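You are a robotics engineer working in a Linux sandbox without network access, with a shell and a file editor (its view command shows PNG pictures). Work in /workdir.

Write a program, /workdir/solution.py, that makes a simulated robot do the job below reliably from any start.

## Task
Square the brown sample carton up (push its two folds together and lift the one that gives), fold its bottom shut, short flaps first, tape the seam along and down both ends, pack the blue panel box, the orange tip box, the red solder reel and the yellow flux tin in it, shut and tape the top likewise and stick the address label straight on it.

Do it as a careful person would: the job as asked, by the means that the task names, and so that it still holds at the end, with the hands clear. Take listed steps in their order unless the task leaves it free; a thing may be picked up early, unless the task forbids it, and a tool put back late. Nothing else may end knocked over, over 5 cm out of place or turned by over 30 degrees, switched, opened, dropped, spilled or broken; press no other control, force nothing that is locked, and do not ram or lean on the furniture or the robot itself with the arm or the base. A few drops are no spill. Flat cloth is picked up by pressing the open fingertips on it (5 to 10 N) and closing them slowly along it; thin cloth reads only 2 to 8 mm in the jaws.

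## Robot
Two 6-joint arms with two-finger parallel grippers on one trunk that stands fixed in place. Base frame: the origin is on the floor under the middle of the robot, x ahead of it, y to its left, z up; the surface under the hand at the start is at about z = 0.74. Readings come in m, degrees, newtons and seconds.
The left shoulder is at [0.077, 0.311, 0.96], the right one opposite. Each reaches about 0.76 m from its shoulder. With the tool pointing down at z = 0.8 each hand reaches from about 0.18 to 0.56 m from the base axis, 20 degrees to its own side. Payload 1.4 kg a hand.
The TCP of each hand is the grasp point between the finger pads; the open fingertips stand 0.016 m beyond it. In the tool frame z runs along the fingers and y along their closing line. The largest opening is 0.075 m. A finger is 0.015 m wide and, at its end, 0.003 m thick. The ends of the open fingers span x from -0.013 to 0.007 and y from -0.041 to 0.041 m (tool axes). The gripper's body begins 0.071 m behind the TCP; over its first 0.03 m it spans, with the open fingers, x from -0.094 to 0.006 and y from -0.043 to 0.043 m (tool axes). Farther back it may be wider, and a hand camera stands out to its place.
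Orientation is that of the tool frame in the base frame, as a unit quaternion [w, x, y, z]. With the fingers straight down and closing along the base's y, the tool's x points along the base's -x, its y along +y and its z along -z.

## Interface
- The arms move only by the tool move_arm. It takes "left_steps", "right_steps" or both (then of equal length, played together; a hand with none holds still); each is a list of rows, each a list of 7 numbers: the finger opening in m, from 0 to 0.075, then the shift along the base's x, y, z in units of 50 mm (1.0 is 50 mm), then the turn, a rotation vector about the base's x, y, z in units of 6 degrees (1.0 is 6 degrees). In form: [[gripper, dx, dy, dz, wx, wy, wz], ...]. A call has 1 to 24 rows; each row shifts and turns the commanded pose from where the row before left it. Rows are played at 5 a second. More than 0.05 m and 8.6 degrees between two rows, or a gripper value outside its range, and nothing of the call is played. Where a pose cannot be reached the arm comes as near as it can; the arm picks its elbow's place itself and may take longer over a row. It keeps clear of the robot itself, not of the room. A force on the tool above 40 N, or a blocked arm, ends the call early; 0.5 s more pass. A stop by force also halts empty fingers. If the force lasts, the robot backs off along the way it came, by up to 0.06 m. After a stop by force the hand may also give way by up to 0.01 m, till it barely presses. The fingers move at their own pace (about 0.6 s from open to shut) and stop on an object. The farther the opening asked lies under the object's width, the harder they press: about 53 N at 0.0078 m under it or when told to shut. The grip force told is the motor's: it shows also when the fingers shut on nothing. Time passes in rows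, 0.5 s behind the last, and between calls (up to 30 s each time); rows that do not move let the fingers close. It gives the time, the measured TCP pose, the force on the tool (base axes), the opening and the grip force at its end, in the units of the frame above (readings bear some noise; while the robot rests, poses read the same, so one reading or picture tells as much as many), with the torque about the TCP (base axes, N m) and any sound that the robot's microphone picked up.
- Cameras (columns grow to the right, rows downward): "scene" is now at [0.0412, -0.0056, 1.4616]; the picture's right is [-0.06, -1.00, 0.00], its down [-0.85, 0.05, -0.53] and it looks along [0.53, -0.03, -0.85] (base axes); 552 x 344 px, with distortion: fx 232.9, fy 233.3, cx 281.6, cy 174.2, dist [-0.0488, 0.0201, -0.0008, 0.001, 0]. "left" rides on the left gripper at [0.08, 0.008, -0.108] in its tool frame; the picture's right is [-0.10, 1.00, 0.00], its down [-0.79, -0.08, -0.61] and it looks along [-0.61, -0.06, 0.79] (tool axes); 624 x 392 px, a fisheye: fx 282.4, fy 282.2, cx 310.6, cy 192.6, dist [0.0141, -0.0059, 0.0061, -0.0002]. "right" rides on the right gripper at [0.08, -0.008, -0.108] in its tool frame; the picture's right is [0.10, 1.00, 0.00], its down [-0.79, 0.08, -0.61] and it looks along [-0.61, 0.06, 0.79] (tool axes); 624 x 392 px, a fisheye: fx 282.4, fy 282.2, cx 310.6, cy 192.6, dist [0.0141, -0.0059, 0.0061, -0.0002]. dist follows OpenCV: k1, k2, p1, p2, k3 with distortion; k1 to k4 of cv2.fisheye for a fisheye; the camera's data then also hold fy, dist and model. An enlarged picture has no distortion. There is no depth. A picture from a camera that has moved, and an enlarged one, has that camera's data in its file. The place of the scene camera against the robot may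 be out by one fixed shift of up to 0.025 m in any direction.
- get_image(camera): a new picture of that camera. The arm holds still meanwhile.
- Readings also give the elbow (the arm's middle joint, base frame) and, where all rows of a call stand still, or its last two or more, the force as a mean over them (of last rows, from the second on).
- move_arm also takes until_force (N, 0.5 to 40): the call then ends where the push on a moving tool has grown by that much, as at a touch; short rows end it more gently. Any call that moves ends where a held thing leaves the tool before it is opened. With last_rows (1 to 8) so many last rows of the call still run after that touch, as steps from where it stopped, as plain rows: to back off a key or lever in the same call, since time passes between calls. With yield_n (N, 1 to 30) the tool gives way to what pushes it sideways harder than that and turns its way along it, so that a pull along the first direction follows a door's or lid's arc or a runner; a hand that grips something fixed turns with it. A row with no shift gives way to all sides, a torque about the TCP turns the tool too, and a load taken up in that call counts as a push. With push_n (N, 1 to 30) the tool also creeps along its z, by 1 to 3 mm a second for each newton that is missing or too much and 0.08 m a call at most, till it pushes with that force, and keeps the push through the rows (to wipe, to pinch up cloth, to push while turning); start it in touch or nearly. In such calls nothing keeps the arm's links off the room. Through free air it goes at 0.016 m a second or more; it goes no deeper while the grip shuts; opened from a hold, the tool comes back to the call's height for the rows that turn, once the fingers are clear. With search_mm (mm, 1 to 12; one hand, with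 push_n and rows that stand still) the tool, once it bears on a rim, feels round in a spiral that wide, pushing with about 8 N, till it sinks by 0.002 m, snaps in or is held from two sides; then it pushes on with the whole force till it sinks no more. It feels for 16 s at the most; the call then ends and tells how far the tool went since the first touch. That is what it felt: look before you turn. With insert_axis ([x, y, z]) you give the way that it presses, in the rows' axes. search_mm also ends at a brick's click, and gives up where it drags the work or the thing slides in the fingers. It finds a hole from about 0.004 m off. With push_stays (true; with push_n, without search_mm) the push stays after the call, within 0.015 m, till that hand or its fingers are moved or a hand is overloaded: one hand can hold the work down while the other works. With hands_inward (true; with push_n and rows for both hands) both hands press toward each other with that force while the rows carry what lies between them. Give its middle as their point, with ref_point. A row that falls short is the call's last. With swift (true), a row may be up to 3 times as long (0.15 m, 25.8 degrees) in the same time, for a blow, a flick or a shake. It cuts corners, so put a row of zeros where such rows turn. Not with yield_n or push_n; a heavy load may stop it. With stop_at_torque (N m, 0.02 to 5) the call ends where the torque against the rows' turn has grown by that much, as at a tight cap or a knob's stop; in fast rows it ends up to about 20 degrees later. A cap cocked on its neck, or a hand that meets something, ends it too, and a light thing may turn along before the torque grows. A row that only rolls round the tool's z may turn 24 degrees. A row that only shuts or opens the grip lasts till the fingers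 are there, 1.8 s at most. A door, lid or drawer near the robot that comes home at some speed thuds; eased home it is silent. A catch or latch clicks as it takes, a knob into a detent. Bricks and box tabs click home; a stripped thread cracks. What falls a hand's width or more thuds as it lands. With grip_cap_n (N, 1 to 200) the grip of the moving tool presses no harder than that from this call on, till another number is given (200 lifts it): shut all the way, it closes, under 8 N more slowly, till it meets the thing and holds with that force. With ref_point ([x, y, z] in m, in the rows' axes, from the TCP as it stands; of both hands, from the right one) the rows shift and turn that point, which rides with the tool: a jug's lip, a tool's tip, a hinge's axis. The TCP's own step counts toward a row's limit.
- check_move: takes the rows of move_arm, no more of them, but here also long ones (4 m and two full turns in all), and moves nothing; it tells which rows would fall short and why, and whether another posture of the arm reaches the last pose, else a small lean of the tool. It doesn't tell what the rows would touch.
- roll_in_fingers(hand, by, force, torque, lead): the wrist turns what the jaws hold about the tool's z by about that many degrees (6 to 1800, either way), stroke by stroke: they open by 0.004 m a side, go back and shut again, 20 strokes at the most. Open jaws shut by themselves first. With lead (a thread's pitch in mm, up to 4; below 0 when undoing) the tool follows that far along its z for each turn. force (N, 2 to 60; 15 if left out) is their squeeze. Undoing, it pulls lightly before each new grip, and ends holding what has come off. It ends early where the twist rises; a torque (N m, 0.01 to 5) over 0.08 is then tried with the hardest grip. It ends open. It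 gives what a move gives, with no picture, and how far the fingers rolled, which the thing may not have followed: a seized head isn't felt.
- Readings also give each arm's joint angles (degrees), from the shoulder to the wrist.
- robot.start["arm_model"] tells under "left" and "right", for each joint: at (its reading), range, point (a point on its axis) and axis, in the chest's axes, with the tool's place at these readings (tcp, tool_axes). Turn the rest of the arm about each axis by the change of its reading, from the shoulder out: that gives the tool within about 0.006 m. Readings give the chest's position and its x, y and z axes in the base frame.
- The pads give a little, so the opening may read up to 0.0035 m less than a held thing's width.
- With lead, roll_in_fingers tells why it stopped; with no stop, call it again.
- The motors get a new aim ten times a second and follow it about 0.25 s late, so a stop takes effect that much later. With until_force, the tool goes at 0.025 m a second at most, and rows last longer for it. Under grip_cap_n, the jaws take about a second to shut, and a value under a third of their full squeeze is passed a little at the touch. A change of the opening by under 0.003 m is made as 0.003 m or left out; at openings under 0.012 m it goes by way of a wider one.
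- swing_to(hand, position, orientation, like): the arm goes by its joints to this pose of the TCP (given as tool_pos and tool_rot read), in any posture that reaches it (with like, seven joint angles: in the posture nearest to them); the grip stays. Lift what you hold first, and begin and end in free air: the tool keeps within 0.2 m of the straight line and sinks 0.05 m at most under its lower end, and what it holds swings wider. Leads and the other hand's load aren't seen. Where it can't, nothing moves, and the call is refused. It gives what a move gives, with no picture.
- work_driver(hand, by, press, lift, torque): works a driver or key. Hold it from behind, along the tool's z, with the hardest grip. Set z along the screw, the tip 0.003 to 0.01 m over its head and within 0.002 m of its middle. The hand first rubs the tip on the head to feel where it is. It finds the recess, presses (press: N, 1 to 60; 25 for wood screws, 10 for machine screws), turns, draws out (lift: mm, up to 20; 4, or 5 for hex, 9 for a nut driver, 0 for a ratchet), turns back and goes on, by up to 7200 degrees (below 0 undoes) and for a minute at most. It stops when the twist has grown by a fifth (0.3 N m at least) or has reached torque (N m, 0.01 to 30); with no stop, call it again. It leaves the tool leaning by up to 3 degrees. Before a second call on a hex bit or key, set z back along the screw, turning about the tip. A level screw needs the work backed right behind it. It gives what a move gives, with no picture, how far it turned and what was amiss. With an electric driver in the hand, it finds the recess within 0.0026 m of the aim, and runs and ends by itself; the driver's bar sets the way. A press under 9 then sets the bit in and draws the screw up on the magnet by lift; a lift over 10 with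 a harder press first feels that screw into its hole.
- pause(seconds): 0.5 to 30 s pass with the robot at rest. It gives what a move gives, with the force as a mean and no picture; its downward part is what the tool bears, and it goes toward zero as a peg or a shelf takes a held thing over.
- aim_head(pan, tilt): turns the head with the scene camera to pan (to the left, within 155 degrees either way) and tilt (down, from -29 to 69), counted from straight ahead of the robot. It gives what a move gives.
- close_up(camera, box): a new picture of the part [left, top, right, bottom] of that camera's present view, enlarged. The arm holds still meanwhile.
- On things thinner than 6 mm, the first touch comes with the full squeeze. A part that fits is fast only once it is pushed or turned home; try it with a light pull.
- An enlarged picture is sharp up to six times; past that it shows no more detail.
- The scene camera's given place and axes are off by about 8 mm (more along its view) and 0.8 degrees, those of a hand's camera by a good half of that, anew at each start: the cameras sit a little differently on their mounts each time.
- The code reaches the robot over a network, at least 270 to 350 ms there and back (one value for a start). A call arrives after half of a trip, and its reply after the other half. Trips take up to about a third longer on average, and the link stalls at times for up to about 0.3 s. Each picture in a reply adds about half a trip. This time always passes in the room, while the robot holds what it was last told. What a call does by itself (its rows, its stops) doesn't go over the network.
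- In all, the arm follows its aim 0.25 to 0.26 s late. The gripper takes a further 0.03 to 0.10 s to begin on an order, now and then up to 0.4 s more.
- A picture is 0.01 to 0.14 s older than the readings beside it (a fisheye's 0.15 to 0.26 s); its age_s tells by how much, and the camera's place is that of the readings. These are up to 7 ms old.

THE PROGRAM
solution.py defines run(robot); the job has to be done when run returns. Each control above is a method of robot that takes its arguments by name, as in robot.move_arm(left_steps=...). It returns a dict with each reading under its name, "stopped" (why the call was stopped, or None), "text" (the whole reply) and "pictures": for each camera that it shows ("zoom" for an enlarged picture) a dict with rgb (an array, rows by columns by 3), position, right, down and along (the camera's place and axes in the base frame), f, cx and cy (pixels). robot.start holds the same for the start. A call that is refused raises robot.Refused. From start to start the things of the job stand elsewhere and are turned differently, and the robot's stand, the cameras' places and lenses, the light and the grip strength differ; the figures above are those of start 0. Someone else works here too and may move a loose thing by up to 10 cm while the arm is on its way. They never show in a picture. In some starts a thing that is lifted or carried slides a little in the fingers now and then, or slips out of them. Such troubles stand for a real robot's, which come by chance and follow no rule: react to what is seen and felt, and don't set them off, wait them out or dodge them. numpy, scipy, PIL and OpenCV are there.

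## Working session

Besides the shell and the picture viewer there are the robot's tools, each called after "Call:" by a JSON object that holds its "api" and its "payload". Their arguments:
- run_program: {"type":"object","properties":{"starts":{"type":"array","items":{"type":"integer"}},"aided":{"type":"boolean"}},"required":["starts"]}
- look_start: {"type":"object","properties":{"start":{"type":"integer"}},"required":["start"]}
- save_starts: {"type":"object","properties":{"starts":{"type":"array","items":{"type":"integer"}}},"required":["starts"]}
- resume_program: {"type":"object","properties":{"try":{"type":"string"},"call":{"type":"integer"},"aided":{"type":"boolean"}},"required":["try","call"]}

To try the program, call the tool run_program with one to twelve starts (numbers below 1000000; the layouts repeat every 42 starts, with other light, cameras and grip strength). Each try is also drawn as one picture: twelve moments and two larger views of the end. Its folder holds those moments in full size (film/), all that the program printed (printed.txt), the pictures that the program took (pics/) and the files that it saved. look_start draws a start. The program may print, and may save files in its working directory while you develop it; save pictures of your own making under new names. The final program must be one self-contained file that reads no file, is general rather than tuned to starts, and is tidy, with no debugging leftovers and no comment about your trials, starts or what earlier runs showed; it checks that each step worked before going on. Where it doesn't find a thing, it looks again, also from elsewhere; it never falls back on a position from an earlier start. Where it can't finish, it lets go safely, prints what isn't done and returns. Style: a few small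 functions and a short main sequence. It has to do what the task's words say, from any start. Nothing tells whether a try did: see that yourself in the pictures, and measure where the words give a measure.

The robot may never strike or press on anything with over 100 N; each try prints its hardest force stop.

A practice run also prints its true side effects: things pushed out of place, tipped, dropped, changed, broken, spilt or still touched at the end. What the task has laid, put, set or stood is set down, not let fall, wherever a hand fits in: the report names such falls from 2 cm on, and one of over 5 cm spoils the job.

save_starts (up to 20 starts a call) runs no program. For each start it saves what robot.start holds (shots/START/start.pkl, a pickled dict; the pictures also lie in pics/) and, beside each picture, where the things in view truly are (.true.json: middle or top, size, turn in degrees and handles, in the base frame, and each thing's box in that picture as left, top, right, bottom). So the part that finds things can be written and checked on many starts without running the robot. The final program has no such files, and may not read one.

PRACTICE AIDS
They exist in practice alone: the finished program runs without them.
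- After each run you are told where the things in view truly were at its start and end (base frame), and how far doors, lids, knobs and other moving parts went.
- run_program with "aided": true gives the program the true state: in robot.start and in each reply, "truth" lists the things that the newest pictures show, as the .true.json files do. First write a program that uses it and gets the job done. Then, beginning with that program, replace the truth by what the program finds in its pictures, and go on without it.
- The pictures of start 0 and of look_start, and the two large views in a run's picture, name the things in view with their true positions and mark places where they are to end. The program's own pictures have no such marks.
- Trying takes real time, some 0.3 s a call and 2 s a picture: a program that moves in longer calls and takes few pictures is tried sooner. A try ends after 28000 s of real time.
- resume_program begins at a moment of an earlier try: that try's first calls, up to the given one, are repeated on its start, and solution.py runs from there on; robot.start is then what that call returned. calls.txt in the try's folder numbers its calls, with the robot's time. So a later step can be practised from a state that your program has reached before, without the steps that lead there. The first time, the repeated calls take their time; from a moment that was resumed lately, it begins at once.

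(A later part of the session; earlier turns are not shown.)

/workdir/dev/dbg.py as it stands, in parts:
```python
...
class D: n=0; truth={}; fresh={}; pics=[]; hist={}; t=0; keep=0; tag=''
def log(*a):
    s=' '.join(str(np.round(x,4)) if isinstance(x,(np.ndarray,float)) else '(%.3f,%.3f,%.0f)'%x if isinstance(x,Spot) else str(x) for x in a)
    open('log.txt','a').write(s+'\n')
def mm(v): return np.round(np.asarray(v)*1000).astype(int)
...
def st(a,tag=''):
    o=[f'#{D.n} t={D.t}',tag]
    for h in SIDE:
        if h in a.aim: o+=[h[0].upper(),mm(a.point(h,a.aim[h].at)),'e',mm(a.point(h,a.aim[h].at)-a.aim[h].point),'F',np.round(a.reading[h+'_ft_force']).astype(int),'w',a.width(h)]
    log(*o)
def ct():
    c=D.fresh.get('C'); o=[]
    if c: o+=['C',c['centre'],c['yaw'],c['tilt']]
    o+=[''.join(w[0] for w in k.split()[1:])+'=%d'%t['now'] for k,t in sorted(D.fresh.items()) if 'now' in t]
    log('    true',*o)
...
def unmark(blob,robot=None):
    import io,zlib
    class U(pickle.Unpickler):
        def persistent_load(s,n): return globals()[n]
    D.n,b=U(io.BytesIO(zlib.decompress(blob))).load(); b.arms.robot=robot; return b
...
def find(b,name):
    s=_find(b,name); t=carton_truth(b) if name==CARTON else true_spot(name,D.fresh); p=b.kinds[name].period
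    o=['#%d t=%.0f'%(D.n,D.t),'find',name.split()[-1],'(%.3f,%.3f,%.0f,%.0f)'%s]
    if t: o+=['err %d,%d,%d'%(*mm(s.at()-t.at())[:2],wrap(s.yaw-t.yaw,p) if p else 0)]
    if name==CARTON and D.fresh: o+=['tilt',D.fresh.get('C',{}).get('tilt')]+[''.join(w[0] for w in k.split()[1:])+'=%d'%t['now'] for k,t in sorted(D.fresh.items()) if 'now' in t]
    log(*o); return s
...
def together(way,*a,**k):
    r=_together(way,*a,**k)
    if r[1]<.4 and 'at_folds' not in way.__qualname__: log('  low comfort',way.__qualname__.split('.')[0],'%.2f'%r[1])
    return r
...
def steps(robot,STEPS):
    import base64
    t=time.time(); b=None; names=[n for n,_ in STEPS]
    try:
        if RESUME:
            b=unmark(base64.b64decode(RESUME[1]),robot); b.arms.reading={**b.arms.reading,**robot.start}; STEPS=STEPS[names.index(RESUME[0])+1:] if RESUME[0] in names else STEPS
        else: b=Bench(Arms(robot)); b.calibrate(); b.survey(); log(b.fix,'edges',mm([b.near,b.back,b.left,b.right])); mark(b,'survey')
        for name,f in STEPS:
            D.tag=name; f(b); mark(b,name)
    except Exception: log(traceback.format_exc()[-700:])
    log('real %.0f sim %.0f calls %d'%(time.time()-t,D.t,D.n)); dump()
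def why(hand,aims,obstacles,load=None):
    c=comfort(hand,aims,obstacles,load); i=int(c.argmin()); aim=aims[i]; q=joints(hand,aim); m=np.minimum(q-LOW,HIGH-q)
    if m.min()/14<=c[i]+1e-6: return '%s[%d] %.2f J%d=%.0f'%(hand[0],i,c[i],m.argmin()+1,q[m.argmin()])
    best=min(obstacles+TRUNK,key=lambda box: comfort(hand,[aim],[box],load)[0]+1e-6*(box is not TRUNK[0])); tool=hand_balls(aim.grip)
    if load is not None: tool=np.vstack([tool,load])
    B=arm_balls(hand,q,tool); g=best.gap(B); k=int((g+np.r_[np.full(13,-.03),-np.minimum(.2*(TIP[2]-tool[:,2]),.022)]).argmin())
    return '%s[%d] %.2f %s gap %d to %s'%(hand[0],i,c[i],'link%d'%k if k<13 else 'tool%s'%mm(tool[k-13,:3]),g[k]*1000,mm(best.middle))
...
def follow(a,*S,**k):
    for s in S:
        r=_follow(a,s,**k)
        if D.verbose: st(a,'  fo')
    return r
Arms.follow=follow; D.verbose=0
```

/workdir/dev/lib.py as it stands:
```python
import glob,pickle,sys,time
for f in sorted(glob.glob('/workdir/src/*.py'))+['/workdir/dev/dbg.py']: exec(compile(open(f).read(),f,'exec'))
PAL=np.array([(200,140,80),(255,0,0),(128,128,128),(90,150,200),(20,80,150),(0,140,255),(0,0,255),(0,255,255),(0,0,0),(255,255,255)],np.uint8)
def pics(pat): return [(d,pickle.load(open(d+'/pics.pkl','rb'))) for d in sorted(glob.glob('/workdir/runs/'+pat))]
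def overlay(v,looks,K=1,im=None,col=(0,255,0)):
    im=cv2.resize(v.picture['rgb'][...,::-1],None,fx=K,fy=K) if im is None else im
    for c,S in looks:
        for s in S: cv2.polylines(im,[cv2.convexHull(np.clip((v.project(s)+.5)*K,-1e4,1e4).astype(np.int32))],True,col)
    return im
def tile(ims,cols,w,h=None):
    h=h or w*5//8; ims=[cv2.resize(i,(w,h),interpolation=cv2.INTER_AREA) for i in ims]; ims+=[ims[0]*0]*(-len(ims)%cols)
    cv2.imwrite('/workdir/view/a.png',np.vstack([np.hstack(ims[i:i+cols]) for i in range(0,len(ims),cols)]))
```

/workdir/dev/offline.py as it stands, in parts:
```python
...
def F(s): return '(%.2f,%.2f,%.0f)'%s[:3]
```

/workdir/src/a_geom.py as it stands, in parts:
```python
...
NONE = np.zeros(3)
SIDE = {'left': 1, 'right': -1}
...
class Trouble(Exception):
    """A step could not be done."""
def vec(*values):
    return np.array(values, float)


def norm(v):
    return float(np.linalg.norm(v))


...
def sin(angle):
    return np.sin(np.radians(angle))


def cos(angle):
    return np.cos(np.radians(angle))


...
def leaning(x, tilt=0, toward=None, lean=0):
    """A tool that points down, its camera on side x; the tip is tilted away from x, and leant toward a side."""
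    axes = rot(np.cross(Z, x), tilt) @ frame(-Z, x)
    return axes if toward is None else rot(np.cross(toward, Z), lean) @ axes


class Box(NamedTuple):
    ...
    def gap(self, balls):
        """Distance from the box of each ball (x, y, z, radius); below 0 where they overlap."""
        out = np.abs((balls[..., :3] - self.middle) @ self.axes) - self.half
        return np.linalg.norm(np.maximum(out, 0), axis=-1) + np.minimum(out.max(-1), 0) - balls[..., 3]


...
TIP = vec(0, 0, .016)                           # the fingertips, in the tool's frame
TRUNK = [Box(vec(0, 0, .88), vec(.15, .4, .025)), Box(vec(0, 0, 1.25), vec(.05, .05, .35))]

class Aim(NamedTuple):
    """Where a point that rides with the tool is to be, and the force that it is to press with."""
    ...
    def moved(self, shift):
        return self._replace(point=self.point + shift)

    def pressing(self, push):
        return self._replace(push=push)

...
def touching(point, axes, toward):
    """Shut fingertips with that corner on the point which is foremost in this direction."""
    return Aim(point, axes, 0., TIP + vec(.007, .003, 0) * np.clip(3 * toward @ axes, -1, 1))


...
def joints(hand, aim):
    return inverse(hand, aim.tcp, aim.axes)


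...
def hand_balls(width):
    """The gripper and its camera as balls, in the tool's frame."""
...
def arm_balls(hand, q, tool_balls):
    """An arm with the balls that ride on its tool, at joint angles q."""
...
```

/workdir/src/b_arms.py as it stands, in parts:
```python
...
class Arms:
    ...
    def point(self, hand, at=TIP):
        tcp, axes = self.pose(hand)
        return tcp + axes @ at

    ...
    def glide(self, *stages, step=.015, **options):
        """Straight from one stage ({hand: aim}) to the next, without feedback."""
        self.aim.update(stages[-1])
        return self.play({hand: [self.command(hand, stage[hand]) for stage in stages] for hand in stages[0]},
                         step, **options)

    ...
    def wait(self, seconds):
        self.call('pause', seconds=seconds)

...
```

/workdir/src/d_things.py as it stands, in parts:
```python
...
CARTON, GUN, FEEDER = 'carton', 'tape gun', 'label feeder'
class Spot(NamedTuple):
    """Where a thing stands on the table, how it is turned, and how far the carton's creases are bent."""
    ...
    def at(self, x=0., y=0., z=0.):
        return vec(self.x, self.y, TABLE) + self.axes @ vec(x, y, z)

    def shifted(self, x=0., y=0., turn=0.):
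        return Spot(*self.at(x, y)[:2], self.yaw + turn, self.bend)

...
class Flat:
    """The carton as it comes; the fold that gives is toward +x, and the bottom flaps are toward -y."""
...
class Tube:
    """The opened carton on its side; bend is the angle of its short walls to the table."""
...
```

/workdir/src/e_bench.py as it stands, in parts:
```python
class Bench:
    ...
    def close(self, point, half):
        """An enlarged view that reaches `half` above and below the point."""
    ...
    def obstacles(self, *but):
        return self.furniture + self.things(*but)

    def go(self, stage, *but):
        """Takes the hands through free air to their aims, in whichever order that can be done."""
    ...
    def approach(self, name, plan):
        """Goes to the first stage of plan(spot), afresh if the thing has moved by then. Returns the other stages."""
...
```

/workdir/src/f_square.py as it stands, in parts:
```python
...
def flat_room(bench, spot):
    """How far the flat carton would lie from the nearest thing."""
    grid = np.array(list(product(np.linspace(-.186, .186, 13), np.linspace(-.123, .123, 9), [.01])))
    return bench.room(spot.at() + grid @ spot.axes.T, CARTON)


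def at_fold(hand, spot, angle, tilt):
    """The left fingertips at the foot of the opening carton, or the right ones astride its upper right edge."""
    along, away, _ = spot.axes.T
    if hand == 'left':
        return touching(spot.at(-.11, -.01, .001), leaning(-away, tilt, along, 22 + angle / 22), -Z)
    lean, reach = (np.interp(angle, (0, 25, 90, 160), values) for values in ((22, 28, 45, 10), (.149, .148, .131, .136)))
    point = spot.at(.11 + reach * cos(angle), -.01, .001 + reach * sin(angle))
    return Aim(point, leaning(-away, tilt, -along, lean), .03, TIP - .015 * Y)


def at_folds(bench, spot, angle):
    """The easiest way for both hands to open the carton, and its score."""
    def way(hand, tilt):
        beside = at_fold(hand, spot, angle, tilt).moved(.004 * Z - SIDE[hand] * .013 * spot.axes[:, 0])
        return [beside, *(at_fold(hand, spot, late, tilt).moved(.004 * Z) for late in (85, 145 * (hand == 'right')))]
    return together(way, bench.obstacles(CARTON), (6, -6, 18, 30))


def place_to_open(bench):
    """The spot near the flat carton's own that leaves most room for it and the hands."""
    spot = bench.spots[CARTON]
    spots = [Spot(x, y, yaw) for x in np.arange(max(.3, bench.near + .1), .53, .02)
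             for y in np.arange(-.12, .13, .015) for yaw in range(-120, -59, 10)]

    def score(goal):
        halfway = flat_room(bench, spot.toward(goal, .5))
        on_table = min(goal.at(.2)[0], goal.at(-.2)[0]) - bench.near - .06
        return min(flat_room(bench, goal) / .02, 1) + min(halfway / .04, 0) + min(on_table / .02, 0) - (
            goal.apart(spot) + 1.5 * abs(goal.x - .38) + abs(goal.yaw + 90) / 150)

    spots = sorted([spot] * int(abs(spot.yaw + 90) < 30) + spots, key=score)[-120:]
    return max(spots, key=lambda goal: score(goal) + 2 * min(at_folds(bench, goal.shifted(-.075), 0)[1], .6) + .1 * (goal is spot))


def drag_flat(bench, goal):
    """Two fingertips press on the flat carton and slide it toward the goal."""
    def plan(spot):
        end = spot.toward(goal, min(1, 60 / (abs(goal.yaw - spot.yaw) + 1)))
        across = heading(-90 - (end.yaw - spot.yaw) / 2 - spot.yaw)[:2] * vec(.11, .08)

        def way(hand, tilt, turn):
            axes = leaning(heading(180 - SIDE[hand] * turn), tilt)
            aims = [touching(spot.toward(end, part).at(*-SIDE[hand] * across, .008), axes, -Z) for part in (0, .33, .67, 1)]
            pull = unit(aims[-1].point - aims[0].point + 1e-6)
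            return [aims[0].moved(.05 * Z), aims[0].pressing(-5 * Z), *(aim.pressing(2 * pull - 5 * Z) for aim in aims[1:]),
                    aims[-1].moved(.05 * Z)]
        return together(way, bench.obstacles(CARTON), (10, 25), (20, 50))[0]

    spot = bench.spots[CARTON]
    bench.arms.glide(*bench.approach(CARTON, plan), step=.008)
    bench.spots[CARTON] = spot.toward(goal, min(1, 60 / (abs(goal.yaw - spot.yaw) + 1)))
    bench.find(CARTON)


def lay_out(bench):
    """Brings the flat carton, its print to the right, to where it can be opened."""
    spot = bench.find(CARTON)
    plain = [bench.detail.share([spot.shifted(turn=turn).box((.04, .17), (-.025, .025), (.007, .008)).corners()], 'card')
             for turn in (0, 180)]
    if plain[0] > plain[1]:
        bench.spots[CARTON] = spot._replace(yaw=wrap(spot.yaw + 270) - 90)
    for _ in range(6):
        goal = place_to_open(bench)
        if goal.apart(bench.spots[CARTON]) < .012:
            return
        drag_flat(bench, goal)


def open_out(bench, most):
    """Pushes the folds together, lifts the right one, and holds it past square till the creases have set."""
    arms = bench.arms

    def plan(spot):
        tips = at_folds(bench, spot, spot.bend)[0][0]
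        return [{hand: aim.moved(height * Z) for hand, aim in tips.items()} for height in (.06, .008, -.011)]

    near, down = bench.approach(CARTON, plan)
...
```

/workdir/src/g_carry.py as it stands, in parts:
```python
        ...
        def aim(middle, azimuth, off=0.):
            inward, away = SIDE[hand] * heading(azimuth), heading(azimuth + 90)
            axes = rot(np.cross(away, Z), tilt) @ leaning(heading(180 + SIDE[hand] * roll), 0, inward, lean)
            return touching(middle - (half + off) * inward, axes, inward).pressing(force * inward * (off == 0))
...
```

```bash
cd /workdir && ls runs/015_start0; for r in 013 014 015; do echo "--- $r"; sed -n '/^def run/,$p' runs/${r}_start0/solution.py | tail -22 | cut -c1-230; grep -v "^    C" runs/${r}_start0/log.txt runs/${r}_start0/printed.txt -h | cut -c1-200 | tail -9; done
```

```text
calls.txt
film
film.png
log.txt
pics
printed.txt
solution.py
state.pkl
--- 013
    g=Rig(robot); g.scene=SCENE
    l,r=g.cmd['left'],g.cmd['right']
    g.go(left=[(l[0]+A(0,.03,-.02),),(A(.37,.12,.85),DOWN)],right=(A(.37,-.2,.85),DOWN)); resync(g)
    peek(g,'free'); c,u,v=cpose(g)
    a=c-.05*u; b=c+.17*u
    g.go(left=tipat(a+.03*Z,DOWN,0),right=tipat(b+.03*Z,DOWN,0))
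    g.go(left=tipat(a+.002*Z,DOWN),right=tipat(b+.002*Z,DOWN),step=.004)
    c2=A(.35,.0,.74); u2=rot(Z,-92)@X
    a2=c2-.05*u2; b2=c2+.17*u2
    g.go(left=loaded('left',tipat(a2+.002*Z,DOWN),unit(a2-a)*2),right=loaded('right',tipat(b2+.002*Z,DOWN),unit(b2-b)*2),step=.006); g.st('dragged')
    g.go(left=tipat(a2+.07*Z,DOWN),right=tipat(b2+.07*Z,DOWN))
    peek(g,'free'); c,u,v=cpose(g)
    RL=lambda t: rot(v,-t)@frame(-Z,-v)
    RR=lambda t: rot(v,t)@frame(-Z,-v)
    L=c-.125*u-.01*v; Rr=c+.275*u-.01*v; tl=28; tr=22
    g.go(left=[tipat(L+.07*Z,RL(tl),0),tipat(L+.015*Z,RL(tl),0)],right=[tipat(Rr+.07*Z,RR(tr),0),tipat(Rr+.015*Z,RR(tr),0)])
    g.go(left=tipat(L-.008*Z,RL(tl)),right=tipat(Rr-.008*Z,RR(tr)),step=.004)
    peek(g,'down')
    zl=tipof(g,'left')[2]-.74; zr=tipof(g,'right')[2]-.74; log(zl,zr)
    L=L+Z*(zl-.001)+.02*u; Rr=Rr+Z*(zr+.002)-.022*u
    for F in (0,4,10,15,20,25):
        g.go(left=loaded('left',tipat(L,RL(tl)),F*u-Z*1),right=loaded('right',tipat(Rr,RR(tr)),-F*u),step=.004); peek(g,'F%d'%F)
#7 t=44.2 free L [0.3478 0.05   0.8251] e [-1  0 -1] F [-1  0  0] w 0.0 R [ 0.3399 -0.1702  0.822 ] e [-1  0 -4] F [ 3  1 -2] w 0.0
#10 t=48.9 down L [0.336  0.1305 0.7547] e [ 1 -1  9] F [-1  1  5] w 0.0 R [ 0.3376 -0.2801  0.7573] e [ 3  2 10] F [-3  0  8] w 0.0
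0.0006 0.0025
#12 t=51.7 F0 L [0.3351 0.127  0.7556] e [ 1 14  4] F [1 6 6] w 0.0 R [ 0.3353 -0.2606  0.7568] e [ 0 -1 -3] F [ 2 -1 -1] w 0.0
#14 t=54.1 F4 L [0.3349 0.1196 0.7558] e [-3 21 -3] F [0 6 2] w 0.0 R [ 0.3352 -0.259   0.7578] e [  2 -14  -6] F [ 1 -5  0] w 0.0
#16 t=56.8 F10 L [0.3353 0.1173 0.7565] e [ -6  41 -15] F [-1 12  3] w 0.0 R [ 0.3362 -0.2579  0.7585] e [  7 -34 -14] F [  0 -11   0] w 0.0
#18 t=59.5 F15 L [0.3358 0.1158 0.7571] e [ -7  57 -27] F [ 1 17  2] w 0.0 R [ 0.3376 -0.2569  0.7584] e [ 12 -51 -22] F [  0 -14   0] w 0.0
#20 t=62.0 F20 L [0.3357 0.1146 0.7574] e [ -8  72 -39] F [-1 21  4] w 0.0 R [ 0.3385 -0.2558  0.7599] e [ 16 -66 -30] F [  1 -19  -2] w 0.0
#22 t=64.5 F25 L [0.3364 0.113  0.758 ] e [ -6  86 -52] F [ 1 24  2] w 0.0 R [ 0.3389 -0.2548  0.7603] e [ 21 -80 -40] F [  0 -23   1] w 0.0
--- 014
def run(robot):
    g=Rig(robot); g.scene=SCENE; g.n=36
    c=A(.348,-.001,.74); u=-Y; v=X
    RL=lambda t: rot(v,-t)@frame(-Z,-v)
    RR=lambda t: rot(v,t)@frame(-Z,-v)
    L=c-.125*u-.01*v; Rr=c+.275*u-.01*v; tl=28; tr=22
    L=L+Z*(.0006-.001)+.02*u; Rr=Rr+Z*(.0025+.002)-.022*u
    g.cmd={'left':loaded('left',tipat(L,RL(tl),0),15*u-Z),'right':loaded('right',tipat(Rr,RR(tr),0),-15*u)}
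    g.st()
    for th,F in ((3,15),(6,15),(10,12),(16,8),(25,6),(40,4),(55,3)):
        t=np.radians(th); d=.15*((np.cos(t)-1)*u+np.sin(t)*Z)
        g.go(left=loaded('left',tipat(L,RL(tl)),F*u-Z*1),right=loaded('right',tipat(Rr+d,RR(tr+th/3)),-F*u),step=.004); peek(g,'th%d'%th)
#36 t=59.5  L [0.3357 0.116  0.7569] e [ -7  57 -27] F [ 0 16  2] w 0.0 R [ 0.3375 -0.257   0.7586] e [ 12 -51 -22] F [  0 -14  -1] w 0.0
#38 t=60.9 th3 L [0.3357 0.116  0.7568] e [ -7  57 -27] F [ 0 16  3] w 0.0 R [ 0.3366 -0.2573  0.7651] e [ 11 -50 -24] F [  0 -14  -1] w 0.0
#40 t=62.9 th6 L [0.3357 0.116  0.7568] e [ -7  57 -27] F [-1 17  4] w 0.0 R [ 0.3354 -0.2572  0.7724] e [ 10 -50 -25] F [  1 -13   0] w 0.0
#42 t=65.0 th10 L [0.3358 0.1164 0.7567] e [ -6  47 -20] F [ 2 12  3] w 0.0 R [ 0.3337 -0.2579  0.7817] e [  7 -41 -21] F [-3 -9  1] w 0.0
#44 t=67.4 th16 L [0.3354 0.1165 0.7562] e [ -5  33 -11] F [1 8 3] w 0.0 R [ 0.334  -0.2585  0.7953] e [  4 -31 -16] F [ 1 -7 -1] w 0.0
#46 t=69.8 th25 L [0.3353 0.1169 0.7559] e [-4 26 -7] F [1 8 4] w 0.0 R [ 0.3366 -0.2555  0.8168] e [  5 -28 -14] F [ 0 -7  1] w 0.0
#48 t=73.0 th40 L [0.3354 0.1173 0.7559] e [-2 19 -3] F [1 7 4] w 0.0 R [ 0.341  -0.2486  0.847 ] e [  8 -33 -13] F [  2 -10   2] w 0.0
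#50 t=76.1 th55 L [0.3353 0.1187 0.7559] e [-1 17 -1] F [-1  7  5] w 0.0 R [ 0.3485 -0.2398  0.8676] e [ 15 -48 -17] F [  0 -16   4] w 0.0
--- 015
def run(robot):
    g=Rig(robot); g.scene=SCENE; g.n=40
    c=A(.348,-.001,.74); u=-Y; v=X
    RL=lambda t: rot(v,-t)@frame(-Z,-v)
    RR=lambda t: rot(v,t)@frame(-Z,-v)
    L=c-.125*u-.01*v; Rr=c+.275*u-.01*v; tl=28; tr=22
    L=L+Z*(.0006-.001)+.02*u; Rr=Rr+Z*(.0025+.002)-.022*u
    g.cmd={'left':loaded('left',tipat(L,RL(tl),0),25*u-Z),'right':loaded('right',tipat(Rr,RR(tr),0),-25*u)}
    g.st()
    for th,F in ((2,25),(5,25),(9,22),(15,15),(25,9),(40,5),(55,4)):
        t=np.radians(th); d=.15*((np.cos(t)-1)*u+np.sin(t)*Z)
        g.go(left=loaded('left',tipat(L,RL(tl)),F*u-Z*1),right=loaded('right',tipat(Rr+d,RR(tr+th/3)),-F*u),step=.004); peek(g,'th%d'%th)
#40 t=64.5  L [0.3364 0.1133 0.7578] e [ -6  86 -53] F [ 0 25  1] w 0.0 R [ 0.3389 -0.2549  0.7603] e [ 21 -80 -40] F [  0 -24   0] w 0.0
#42 t=65.8 th2 L [0.3364 0.1133 0.7577] e [ -6  86 -53] F [ 0 25  2] w 0.0 R [ 0.338  -0.2552  0.764 ] e [ 20 -80 -42] F [  1 -22  -1] w 0.0
#44 t=67.8 th5 L [0.3364 0.1132 0.7577] e [ -6  86 -53] F [ 0 25  3] w 0.0 R [ 0.3377 -0.2545  0.7734] e [ 20 -78 -41] F [  2 -24   1] w 0.0
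#46 t=70.1 th9 L [0.3363 0.1137 0.7576] e [ -7  77 -45] F [ 3 22 -2] w 0.0 R [ 0.3348 -0.2546  0.7817] e [ 15 -69 -37] F [  0 -18   0] w 0.0
#48 t=73.0 th15 L [0.3366 0.1147 0.7571] e [ -6  56 -27] F [ 0 14  1] w 0.0 R [ 0.3335 -0.2536  0.7973] e [  9 -48 -24] F [  0 -11   2] w 0.0
#50 t=75.8 th25 L [0.3362 0.1155 0.7566] e [ -5  36 -13] F [2 9 1] w 0.0 R [ 0.3337 -0.2462  0.8211] e [  4 -28 -14] F [ 0 -8  2] w 0.0
#52 t=78.5 th40 L [0.3362 0.116  0.756 ] e [-2 21 -5] F [0 7 3] w 0.0 R [ 0.334  -0.2242  0.8547] e [  2 -12  -7] F [ 2 -4 -1] w 0.0
#54 t=81.7 th55 L [0.3369 0.1127 0.7562] e [-1 14 -3] F [1 2 1] w 0.0 R [ 0.3348 -0.1968  0.8805] e [ 2 -8 -6] F [ 1 -3  0] w 0.0
```

View /workdir/runs/048_start0/film.png

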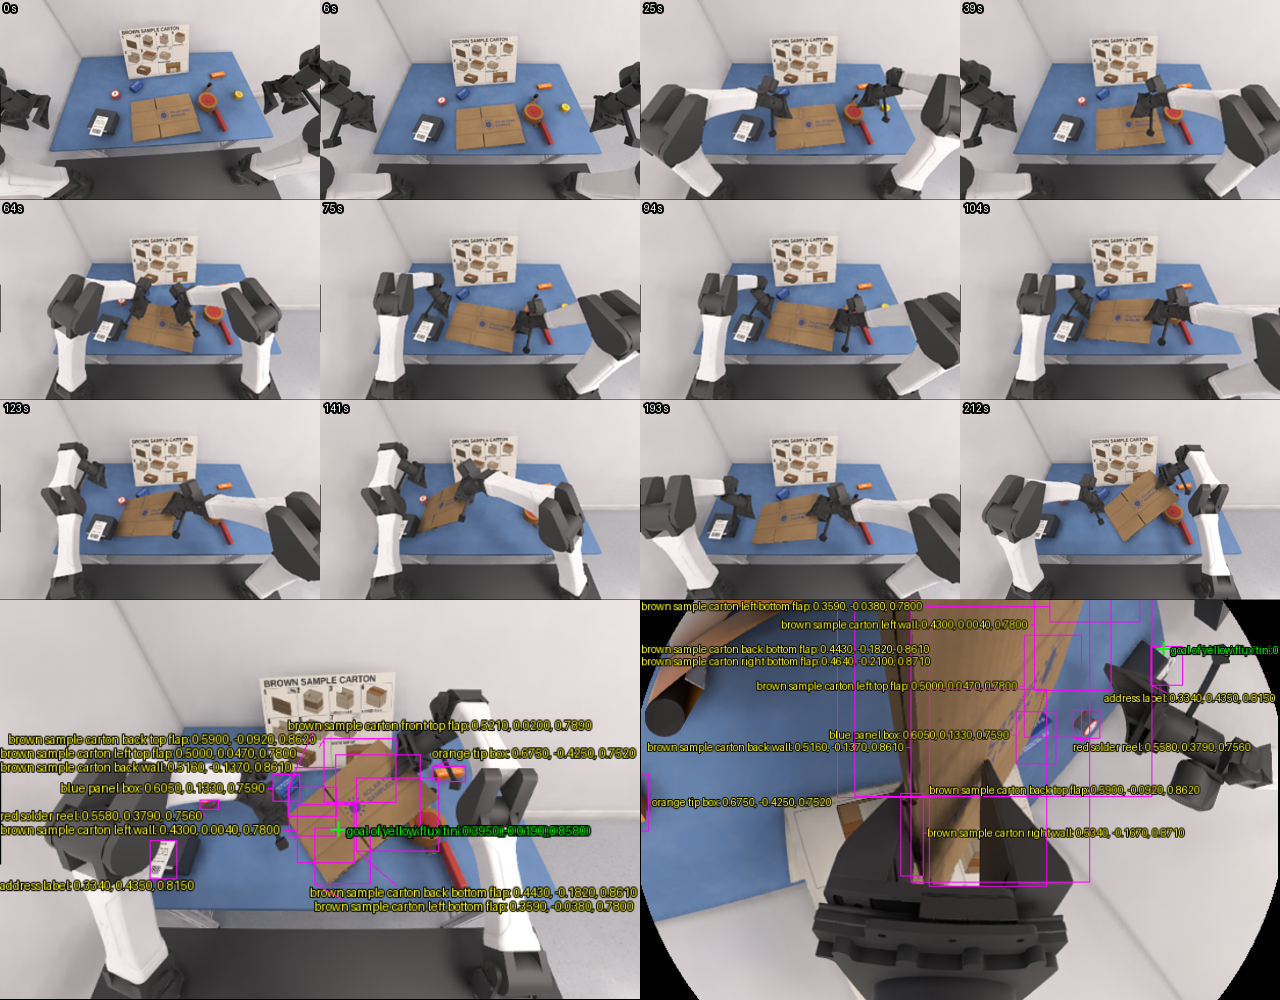

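```bash
cd /workdir && python3 - <<'EOF'
s=open('src/f_square.py').read()
i=s.index('def at_fold('); j=s.index('def place_to_open')
s=s[:i]+'''def at_fold(hand, spot, angle, tilt):
    """The left fingertips at the foot of the opening carton, or the side of the right ones on its upper right edge."""
    along, away, _ = spot.axes.T
    if hand == 'left':
        return touching(spot.at(-.11, -.01, .001), leaning(-away, tilt, along, 27), -Z)
    axes = leaning(-away, tilt, -along, np.interp(angle, (15, 50, 86, 150), (22, 3, -22, -18)))
    return Aim(spot.at(.112 + .15 * cos(angle), -.01, .008 + .149 * sin(angle)), axes, 0., TIP + vec(0, .005, -.007))


def at_folds(bench, spot):
    """The easiest way for both hands to open the carton, and its score."""
    def way(hand, tilt):
        beside = at_fold(hand, spot, spot.bend, tilt).moved(.004 * Z - SIDE[hand] * .013 * spot.axes[:, 0])
        return [beside, *(at_fold(hand, spot, angle, tilt).moved(.004 * Z) for angle in (86, 145))]
    return together(way, bench.obstacles(CARTON), (6, -6, 18, 30))


'''+s[j:]
s=s.replace("at_folds(bench, goal.shifted(-.075), 0)","at_folds(bench, goal.shifted(-.075))")
i=s.index('def open_out')
s=s[:i]+'''def open_out(bench, squeeze, most):
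    """Pushes the folds together, lifts the right one, and holds it past square till the creases have set."""
    arms = bench.arms

    def plan(spot):
        tips = at_folds(bench, spot)[0][0]
        return [{hand: aim.moved(height * Z) for hand, aim in tips.items()} for height in (.06, .008, -.012)]

    def stage(angle, force):
        left, right = (at_fold(hand, spot, angle, tilts[hand]).moved(rises[hand]) for hand in SIDE)
        return {'left': left.pressing(force * (angle < 30) * spot.axes[:, 0] - Z),
                'right': right.pressing(spot.axes @ vec(cos(angle), 0, sin(angle)) * -force)}

    def gives(angle, force):
        tips = stage(angle, force)
        arms.follow(tips, within=.008, tries=1 + (angle > 30), step=.005)
        left, right = (arms.point(hand, aim.at) for hand, aim in tips.items())
        return angle != 50 or norm(left - right) < norm(tips['left'].point - tips['right'].point) + .014

    near, down = bench.approach(CARTON, plan)
    arms.follow(near, within=.003)
    arms.glide(down, step=.004)
    spot = bench.spots[CARTON]
    tilts = {hand: np.degrees(np.arcsin(aim.axes[:, 2] @ spot.axes[:, 1])) for hand, aim in down.items()}
    rises = {hand: (arms.point(hand, aim.at)[2] - aim.point[2] - .008) * Z for hand, aim in down.items()}
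    strokes = ((0, 10), (0, squeeze), (2, squeeze), (5, squeeze), (9, 23), (15, 17), (25, 10), (37, 6), (50, 4),
               (63, 4), (75, 6), (86, 9))
    if all(gives(angle, force) for angle, force in strokes if angle >= spot.bend - 5):
        foot = arms.aim['left'].pressing(NONE)
        arms.glide(*({'left': foot.moved(spot.axes @ shift)} for shift in ((-.02, 0, .01), (-.05, 0, .1), (-.2, 0, .22))))
        for angle in np.linspace(98, most, 5):
            arms.follow({'right': stage(angle, 19 - angle / 9)['right']}, within=.008, tries=2, step=.008)
        arms.wait(25)
        for angle in np.linspace(most - 12, 86, 5):
            arms.follow({'right': stage(angle, 1 + angle / 50)['right']}, tries=1, step=.008)
        arms.glide({'right': arms.aim['right'].pressing(NONE).moved(spot.axes @ vec(.05, 0, .04))})
    else:
        arms.glide(stage(25, 4), stage(0, 2), near, step=.008)
    bench.find(CARTON)


def square_up(bench):
    for attempt in range(5):
        if bench.spots[CARTON].bend < 18:
            lay_out(bench)
        open_out(bench, 26 + attempt, 145 + 2 * attempt)
        if 83 < bench.spots[CARTON].bend < 105:
            return
    raise Trouble('the carton does not open')
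'''
s=s.replace('''    spot = bench.find(CARTON)
    plain =''','''    if isinstance(bench.kinds[CARTON], Tube):
        bench.kinds[CARTON], bench.spots[CARTON] = Flat(), bench.spots[CARTON].shifted(.075)._replace(bend=0)
    spot = bench.find(CARTON)
    plain =''')
s=s.replace('''            return
        drag_flat(bench, goal)
''','''            break
        drag_flat(bench, goal)
    bench.kinds[CARTON], bench.spots[CARTON] = Tube(), bench.spots[CARTON].shifted(-.075)
''')
s=s.replace("""        tips = at_folds(bench, spot)[0][0]""","""        tips = at_folds(bench, spot._replace(bend=spot.bend * (spot.bend > 18)))[0][0]""").replace("if angle >= spot.bend - 5)","if spot.bend < 18 or angle > spot.bend - 5)")
open('src/f_square.py','w').write(s)
s=open('dev/dbg.py').read()
s=s.replace("        if D.verbose: st(a,'  fo')","        if D.verbose: st(a,'  fo')\n        if D.verbose>1: D.b.close(D.b.spots[CARTON].at(z=.08),.2); ct()")
s=s.replace("D.tag=name; f(b)","D.tag=name; D.b=b; f(b)")
open('dev/dbg.py','w').write(s)
EOF
cat > dev/x3.py <<'EOF'
def run(robot):
    D.keep=1; D.verbose=2
    def sq(b): lay_out(b); open_out(b,26,145)
    steps(robot,[('square',sq)])
EOF
dev/res 048_start0 survey dev/x3.py
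```

```text
runs/048_start0 call 30
12:40:08
```

Call:
{"api": "resume_program", "payload": {"try": "048_start0", "call": 30, "aided": true}}

```text
start 0: the program ran to its end; ended at 187 s after 68 calls; force stops 0; side effects: none; picture: runs/049_start0/film.png
truly, at the start (base frame, m): brown sample carton middle [0.383, 0.045, 0.742], turned -84.0 degrees; blue panel box middle [0.605, 0.133, 0.759], turned -42.0 degrees; brown sample carton inside top [0.341, 0.041, 0.818], turned -84.0 degrees; orange tip box middle [0.675, -0.425, 0.752], turned 100.0 degrees; red solder reel middle [0.546, 0.259, 0.756], turned 84.0 degrees; yellow flux tin middle [0.498, -0.507, 0.755], turned 174.0 degrees; address label middle [0.324, 0.3, 0.815], turned -103.0 degrees; label feeder middle [0.356, 0.293, 0.777], turned -103.0 degrees; red tape gun middle [0.419, -0.306, 0.769], turned 10.0 degrees; brown sample carton right bottom flap middle [0.32, -0.148, 0.744], turned to -0.0 degrees (shut 90.0, open 0.0); brown sample carton back bottom flap middle [0.313, -0.113, 0.751], turned to 0.0 degrees (shut 90.0, open 0.0); brown sample carton right wall middle [0.402, -0.139, 0.744], turned to 2.0 degrees (shut 90.0, open 0.0)
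truly, at the end (base frame, m): brown sample carton middle [0.374, 0.085, 0.742], turned -67.0 degrees; blue panel box middle [0.605, 0.133, 0.759], turned -42.0 degrees; brown sample carton inside top [0.335, 0.069, 0.818], turned -67.0 degrees; orange tip box middle [0.675, -0.425, 0.752], turned 100.0 degrees; red solder reel middle [0.546, 0.259, 0.756], turned 84.0 degrees; yellow flux tin middle [0.498, -0.507, 0.755], turned 174.0 degrees; address label middle [0.324, 0.3, 0.815], turned -103.0 degrees; brown sample carton back wall middle [0.432, -0.053, 0.751], turned to 178.0 degrees (shut 90.0, open 0.0); brown sample carton back top flap middle [0.511, -0.02, 0.751], turned to 0.0 degrees (shut 90.0, open 0.0); brown sample carton back bottom flap middle [0.352, -0.087, 0.751], turned to 0.0 degrees (shut 90.0, open 0.0); red tape gun middle [0.419, -0.306, 0.769], turned 10.0 degrees; label feeder middle [0.356, 0.293, 0.777], turned -103.0 degrees; brown sample carton front top flap middle [0.453, 0.119, 0.742], turned to 0.0 degrees (shut 90.0, open 0.0); brown sample carton front bottom flap middle [0.294, 0.052, 0.742], turned to 0.1 degrees (shut 90.0, open 0.0); brown sample carton left wall middle [0.36, 0.117, 0.748], turned to 2.0 degrees (shut 90.0, open 0.0); brown sample carton left top flap middle [0.436, 0.149, 0.748], turned to 0.0 degrees (shut 90.0, open 0.0)
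truly, parts that move: brown sample carton right bottom flap turns from 90 (shut) to 0 (open) degrees: -0 at the start, -0 to -0 on the way, 0 at the end; brown sample carton back bottom flap turns from 90 (shut) to 0 (open) degrees: 0 at the start, 0 to 0 on the way, 0 at the end; brown sample carton right wall turns from 90 (shut) to 0 (open) degrees: 2 at the start, 2 to 2 on the way, 2 at the end; brown sample carton left bottom flap turns from 90 (shut) to 0 (open) degrees: 0 at the start, 0 to 0 on the way, 0 at the end; brown sample carton left wall turns from 90 (shut) to 0 (open) degrees: 2 at the start, 2 to 2 on the way, 2 at the end; brown sample carton back wall turns from 90 (shut) to 0 (open) degrees: 178 at the start, 178 to 178 on the way, 178 at the end; brown sample carton front bottom flap turns from 90 (shut) to 0 (open) degrees: 0 at the start, 0 to 0.1 on the way, 0.1 at the end; brown sample carton left top flap turns from 90 (shut) to 0 (open) degrees: 0 at the start, 0 to 0 on the way, 0 at the end
```

```bash
cd /workdir && cat > dev/lg <<'EOF'
#!/bin/bash
# lg <run prefix> <from mark or -> [lines]: the log from that mark on
cd /workdir; for d in runs/$1*; do echo $d; if [ "${2:--}" = - ]; then cat $d/log.txt; else sed -n "/== $2 /,\$p" $d/log.txt; fi | grep -v -E '^ +(File|D.tag|~|raise|steps|Traceback)|^Traceback|^$' | sed -E 's/ [a-z]{2,3}f=-?[01]\b//g; s/ +/ /g; s/\[ /[/g; s/ w 0.0( |$)/ /g; s/; the commanded pose is now the measured one//; s/ bw=[0-9]+//; s/ rw=[0-9]+//' | cut -c1-170 | head -${3:-60}; done
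EOF
dev/lg 049
```

```text
runs/049_start0
#31 t=0 find carton (0.392,-0.027,-84,0) err 1,2,0 tilt 0 lw=2
#34 t=58 find carton (0.393,-0.030,-84,0) err 2,0,0 tilt 0 lw=2
#37 t=66 find carton (0.410,-0.001,-61,0) err 3,1,0 tilt 0 lw=2
#40 t=74 find carton (0.377,0.065,-61,-8) err 5,1,1 tilt 0 lw=2
 ! 41 move_arm ["left hand out of reach, approached as far as the arm can: row 1 (row 1: the arm would meet the robot's body; short by 0.009 m and 0.0 degrees)"]
 ! 42 move_arm ["left hand out of reach, approached as far as the arm can: row 1 (row 1: the arm would meet the robot's body; short by 0.008 m and 0.0 degrees)"]
 ! 43 move_arm ["left hand out of reach, approached as far as the arm can: row 1 (row 1: the arm would meet the robot's body; short by 0.01 m and 0.0 degrees)"]
#43 t=77.6 fo L [305 167 805] e [0 -1 52] F [0 -1 0] R [497 -181 781] e [0 0 21] F [-5 0 1] 
 true C [0.372, 0.064, 0.742] -62.0 0 lw=2
 ! 45 move_arm ["left hand out of reach, approached as far as the arm can: row 1 (row 1: the arm would meet the robot's body; short by 0.004 m and 0.0 degrees)"]
#46 t=83.5 fo L [351 108 848] e [36 -48 43] F [0 0 0] R [459 -127 755] e [-39 42 -23] F [-4 -2 2] 
 true C [0.37, 0.073, 0.746] -63.0 2 lw=2
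#48 t=89.1 fo L [381 56 929] e [66 -100 124] F [-1 0 0] R [416 -89 780] e [-81 80 2] F [2 0 0] 
 true C [0.374, 0.085, 0.742] -67.0 0 lw=2
#50 t=92.6 fo L [382 54 935] e [67 -102 130] F [0 0 1] R [445 -109 780] e [-53 59 -3] F [0 0 0] 
 true C [0.374, 0.085, 0.742] -67.0 0 lw=2
#52 t=94.4 fo L [382 54 935] e [67 -102 130] F [-1 0 0] R [443 -112 788] e [-53 56 -3] F [1 0 0] 
 true C [0.374, 0.085, 0.742] -67.0 0 lw=2
#54 t=96.9 fo L [377 64 916] e [62 -91 111] F [0 0 1] R [455 -124 794] e [-41 43 -8] F [-2 1 -1] 
 true C [0.374, 0.085, 0.742] -67.0 0 lw=2
#56 t=100.5 fo L [364 91 872] e [49 -64 67] F [0 0 -1] R [479 -148 805] e [-16 16 -11] F [-1 0 -1] 
 true C [0.374, 0.085, 0.742] -67.0 0 lw=2
#58 t=104.9 fo L [333 133 823] e [19 -22 18] F [-1 0 2] R [507 -170 837] e [17 -14 -4] F [-2 0 -1] 
 true C [0.374, 0.085, 0.742] -67.0 0 lw=2
 ! 60 move_arm ["left hand out of reach, approached as far as the arm can: row 11 (row 11: the arm would meet the robot's body; short by 0.004 m and 1.0 degrees)"]
 ! 61 move_arm ["left hand out of reach, approached as far as the arm can: row 1 (row 1: the arm would meet the robot's body; short by 0.004 m and 1.0 degrees)"]
#61 t=109.6 fo L [307 164 800] e [-7 8 -6] F [1 0 0] R [505 -163 856] e [22 -21 -12] F [6 0 1] 
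 true C [0.374, 0.085, 0.742] -67.0 0 lw=2
#64 t=116.8 fo L [313 158 803] e [-2 3 -2] F [-2 0 1] R [470 -118 904] e [-1 3 12] F [3 2 2] 
 true C [0.374, 0.085, 0.742] -67.0 0 lw=2
#66 t=119.9 fo L [315 156 805] e [0 0 0] F [0 0 0] R [460 -100 909] e [3 -3 -2] F [-3 -2 -2] 
 true C [0.374, 0.085, 0.742] -67.0 0 lw=2
#68 t=123.2 fo L [315 156 805] e [0 0 0] F [-1 1 0] R [441 -72 918] e [-1 0 -4] F [3 2 0] 
 true C [0.374, 0.085, 0.742] -67.0 0 lw=2
#70 t=126.3 fo L [315 156 805] e [1 0 0] F [0 1 -1] R [426 -50 916] e [-3 -3 -10] F [0 -2 0] 
 true C [0.374, 0.085, 0.742] -67.0 0 lw=2
#74 t=135.0 fo L [223 303 1033] e [6 -27 8] F [0 -1 0] R [416 -21 927] e [2 -2 1] F [0 0 0] 
 true C [0.374, 0.085, 0.742] -67.0 0 lw=2
#77 t=138.3 fo L [223 303 1033] e [6 -27 8] F [0 -1 -1] R [400 6 924] e [1 0 6] F [-1 -2 -1] 
 true C [0.374, 0.085, 0.742] -67.0 0 lw=2
#79 t=140.4 fo L [223 303 1033] e [6 -27 8] F [0 -1 0] R [387 27 914] e [2 -3 8] F [-3 -6 -1] 
 true C [0.374, 0.085, 0.742] -67.0 0 lw=2
#82 t=143.9 fo L [223 303 1033] e [6 -27 8] F [0 0 -1] R [373 55 891] e [0 3 5] F [1 1 -1] 
 true C [0.374, 0.085, 0.742] -67.0 0 lw=2
#84 t=146.3 fo L [223 303 1033] e [6 -27 8] F [1 0 -1] R [362 73 870] e [-1 3 6] F [-3 -8 0] 
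 true C [0.374, 0.085, 0.742] -67.0 0 lw=2
#87 t=174.3 fo L [223 303 1034] e [6 -27 9] F [0 -1 0] R [370 56 881] e [-4 5 -6] F [-1 -1 -1] 
 true C [0.374, 0.085, 0.742] -67.0 0 lw=2
#89 t=176.8 fo L [223 303 1034] e [6 -27 9] F [0 0 -1] R [382 37 906] e [-3 7 1] F [-3 -4 -2] 
 true C [0.374, 0.085, 0.742] -67.0 0 lw=2
#91 t=179.0 fo L [223 303 1034] e [6 -27 9] F [1 -1 0] R [396 13 924] e [-3 8 6] F [4 5 1] 
 true C [0.374, 0.085, 0.742] -67.0 0 lw=2
#93 t=181.2 fo L [223 303 1034] e [6 -27 9] F [0 -1 -1] R [411 -13 932] e [-3 7 6] F [0 1 0] 
 true C [0.374, 0.085, 0.742] -67.0 0 lw=2
#95 t=183.5 fo L [223 303 1034] e [6 -27 9] F [0 0 0] R [427 -42 931] e [-1 5 4] F [2 2 -1] 
 true C [0.374, 0.085, 0.742] -67.0 0 lw=2
#98 t=186 find carton (0.379,0.086,-66,-8) err 5,1,0 tilt 0
== square call 98 t=186
real 88 sim 186 calls 98
```

```bash
cd /workdir && cat > /tmp/t.py <<'EOF'
exec(open('/workdir/dev/offline.py').read())
b=unmark(pickle.load(open('/workdir/runs/048_start0/state.pkl','rb'))['survey'][1]); print({k.split()[-1]:F(v) for k,v in b.spots.items()},b.near)
g=Spot(.377,.065,-61); W,c=at_folds(b,g); a=W[0]['left']; print(c,np.degrees(np.arcsin(a.axes[:,2]@g.axes[:,1])))
for z in (.06,.052,.03,0):
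    x=a.moved(z*Z); B=arm_balls('left',joints('left',x),hand_balls(0)); gp=TRUNK[0].gap(B); print(z,mm(gp.min()),mm(B[gp.argmin()]))
TRUNK[0]=Box(vec(0,0,.8),vec(.15,.4,.105))
for g in (Spot(.41,0,-60),Spot(.37,0,-90),Spot(.35,0,-90),Spot(.33,0,-90),Spot(.37,0,-100),Spot(.35,0,-80),Spot(.37,0,-80)):
    W,c=at_folds(b,g.shifted(-.075)); print(F(g),mm(flat_room(b,g)),[why(h,[s[h] for s in W],b.obstacles(CARTON)) for h in SIDE])
print(F(place_to_open(b)))
EOF
python3 /tmp/t.py
```

```text
{'gun': '(0.42,-0.30,10)', 'carton': '(0.39,-0.03,-84)', 'feeder': '(0.36,0.29,-103)', 'box': '(0.67,-0.42,-79)', 'reel': '(0.55,0.26,-90)', 'tin': '(0.49,-0.50,-90)'} 0.22994840137359585
0.26607973948466196 29.999999999999996
0.06 -1 [169 127 875  20]
0.052 -1 [169 127 867  20]
0.03 1 [169 127 845  20]
0 24 [169 127 815  20]
(0.41,0.00,-60) 15 ['l[0] 0.12 tool[-55  25 -88] gap 5 to [357 294 778]', 'r[0] 0.40 tool[ -5 -13 -60] gap 3 to [ 451 -284  769]']
(0.37,0.00,-90) 36 ['l[0] -0.81 tool[ -5  13 -60] gap -19 to [357 294 778]', 'r[0] 0.83 tool[-55  -9 -36] gap 7 to [ 451 -284  769]']
(0.35,0.00,-90) 37 ['l[0] -0.75 tool[ -5  13 -60] gap -18 to [357 294 778]', 'r[0] 1.00 tool[  91    0 -122] gap 25 to [  0   0 800]']
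(0.33,0.00,-90) 37 ['l[0] -0.62 tool[-12  25 -88] gap -6 to [357 294 778]', 'r[0] 0.37 tool[  91    0 -122] gap 5 to [  0   0 800]']
(0.37,0.00,-100) 21 ['l[0] -0.20 tool[-12  25 -88] gap 0 to [357 294 778]', 'r[2] -0.43 J4=94']
(0.35,0.00,-80) 24 ['l[0] -0.27 tool[-33  25 -88] gap 1 to [357 294 778]', 'r[0] 0.35 tool[-55  -9 -36] gap 1 to [ 452 -284  769]']
(0.37,0.00,-80) 28 ['l[0] -0.59 tool[-12  25 -88] gap -8 to [357 294 778]', 'r[0] 0.30 tool[-55  -9 -36] gap 0 to [ 452 -284  769]']
(0.43,0.00,-60)
```

```bash
cd /workdir && sed -i 's/TRUNK = \[Box(vec(0, 0, .88), vec(.15, .4, .025))/TRUNK = [Box(vec(0, 0, .8), vec(.155, .4, .105))/' src/a_geom.py && cat > dev/x4.py <<'EOF'
def trial(b):
    a=b.arms; lay_out(b)
    for ll,lr,F,h,w in ((27,22,20,2,0),(14,22,20,2,0),(8,22,20,2,0),(14,10,20,2,0),(8,4,20,2,0),(27,10,20,2,0),(27,22,20,5,0),(14,10,14,2,0),(27,10,14,2,0),(27,22,26,2,0),(14,22,26,2,0),(14,10,26,2,0),(8,4,26,2,0),(20,16,26,2,0),(20,16,31,2,0)):
        spot=b.find(CARTON); along,away,_=spot.axes.T
        L=touching(spot.at(-.11,-.01,.001),leaning(-away,6,along,ll),-Z); R=touching(spot.at(.262,-.01,.001),leaning(-away,6,-along,lr),-Z)
        S=lambda z: {'left':L.moved(z*Z-.014*along),'right':R.moved(z*Z+.014*along)}
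        b.go(S(.04)); a.follow(S(.012),within=.003); a.glide(S(-.008),step=.004)
        L2=L.moved((a.point('left',L.at)[2]-L.point[2]-.001)*Z); R2=R.moved((a.point('right',R.at)[2]-R.point[2]+h/1000)*Z); o=[]
        for z,f in ((0,10),(0,F),(.005,F),(.013,F),(.023,F*.9)):
            a.follow({'left':L2.pressing(f*along-Z),'right':R2.moved(z*Z).pressing(-f*along)},tries=1,step=.005)
            if z>.01: b.close(spot.at(.07),.15); o+=[D.fresh.get('C left wall',{}).get('now'),np.round([a.reading[k+'_ft_force']@along for k in SIDE]).astype(int)]
        log('TRIAL',ll,lr,F,h,*o)
        a.glide({'left':L2.pressing(2*along),'right':R2.pressing(-2*along)},S(.004),S(.04))
def run(robot):
    steps(robot,[('trial',trial)])
EOF
dev/mk dev/dbg.py dev/x4.py
```

```text
12:43:25
```

Call:
{"api": "run_program", "payload": {"starts": [19], "aided": true}}

```text
start 19: the program ran to its end; ended at 470 s after 226 calls; force stops 5, the hardest at 44 N; side effects: none; picture: runs/050_start19/film.png
truly, at the start (base frame, m): brown sample carton middle [0.315, 0.086, 0.742], turned -87.0 degrees; blue panel box middle [0.452, 0.382, 0.759], turned -2.0 degrees; brown sample carton inside top [0.273, 0.083, 0.818], turned -87.0 degrees; orange tip box middle [0.612, -0.425, 0.752], turned -87.0 degrees; red solder reel middle [0.562, 0.427, 0.756], turned -39.0 degrees; yellow flux tin middle [0.624, -0.252, 0.755], turned 19.0 degrees; address label middle [0.296, 0.338, 0.815], turned -98.0 degrees; brown sample carton back bottom flap middle [0.238, -0.069, 0.751], turned to 0.0 degrees (shut 90.0, open 0.0); brown sample carton back wall middle [0.324, -0.064, 0.751], turned to 178.0 degrees (shut 90.0, open 0.0); label feeder middle [0.329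, 0.334, 0.777], turned -98.0 degrees; brown sample carton front bottom flap middle [0.229, 0.081, 0.742], turned to 0.0 degrees (shut 90.0, open 0.0); brown sample carton back top flap middle [0.41, -0.058, 0.751], turned to 0.0 degrees (shut 90.0, open 0.0); brown sample carton left bottom flap middle [0.231, 0.116, 0.748], turned to 0.0 degrees (shut 90.0, open 0.0); brown sample carton left wall middle [0.313, 0.121, 0.748], turned to 2.0 degrees (shut 90.0, open 0.0); brown sample carton front top flap middle [0.401, 0.091, 0.742], turned to 0.0 degrees (shut 90.0, open 0.0); brown sample carton left top flap middle [0.395, 0.126, 0.748], turned to 0.0 degrees (shut 90.0, open 0.0)
truly, at the end (base frame, m): brown sample carton middle [0.272, 0.474, 0.742], turned -78.0 degrees; blue panel box middle [0.357, 0.627, 0.759], turned 0.0 degrees; brown sample carton inside top [0.23, 0.466, 0.819], turned -78.0 degrees; orange tip box middle [0.612, -0.425, 0.752], turned -87.0 degrees; red solder reel middle [0.562, 0.427, 0.756], turned -39.0 degrees; yellow flux tin middle [0.624, -0.252, 0.755], turned 19.0 degrees; address label middle [0.142, 0.568, 0.82], turned -80.0 degrees; brown sample carton front bottom flap middle [0.187, 0.456, 0.742], turned to -0.7 degrees (shut 90.0, open 0.0); brown sample carton left bottom flap middle [0.184, 0.491, 0.748], turned to 1.0 degrees (shut 90.0, open 0.0); brown sample carton left wall middle [0.264, 0.508, 0.748], turned to 2.0 degrees (shut 90.0, open 0.0); brown sample carton right wall middle [0.31, 0.293, 0.746], turned to 2.0 degrees (shut 90.0, open 0.0); brown sample carton right bottom flap middle [0.229, 0.276, 0.745], turned to -0.0 degrees (shut 90.0, open 0.0); label feeder middle [0.176, 0.57, 0.784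], turned -80.0 degrees; brown sample carton back wall middle [0.302, 0.327, 0.752], turned to 178.0 degrees (shut 90.0, open 0.0); brown sample carton back bottom flap middle [0.218, 0.31, 0.752], turned to 0.3 degrees (shut 90.0, open 0.0); brown sample carton left top flap middle [0.345, 0.525, 0.748], turned to 0.1 degrees (shut 90.0, open 0.0)
truly, parts that move: brown sample carton back bottom flap turns from 90 (shut) to 0 (open) degrees: 0 at the start, 0 to 0.4 on the way, 0.3 at the end; brown sample carton back wall turns from 90 (shut) to 0 (open) degrees: 178 at the start, 177.9 to 178 on the way, 178 at the end; brown sample carton front bottom flap turns from 90 (shut) to 0 (open) degrees: 0 at the start, -0.7 to 0.2 on the way, -0.7 at the end; brown sample carton back top flap turns from 90 (shut) to 0 (open) degrees: 0 at the start, 0 to 0.3 on the way, 0.3 at the end; brown sample carton left bottom flap turns from 90 (shut) to 0 (open) degrees: 0 at the start, 0 to 1 on the way, 1 at the end; brown sample carton left wall turns from 90 (shut) to 0 (open) degrees: 2 at the start, 2 to 2.1 on the way, 2 at the end; brown sample carton front top flap turns from 90 (shut) to 0 (open) degrees: 0 at the start, -0.1 to 0 on the way, 0 at the end; brown sample carton left top flap turns from 90 (shut) to 0 (open) degrees: 0 at the start, 0 to 0.2 on the way, 0.1 at the end
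```

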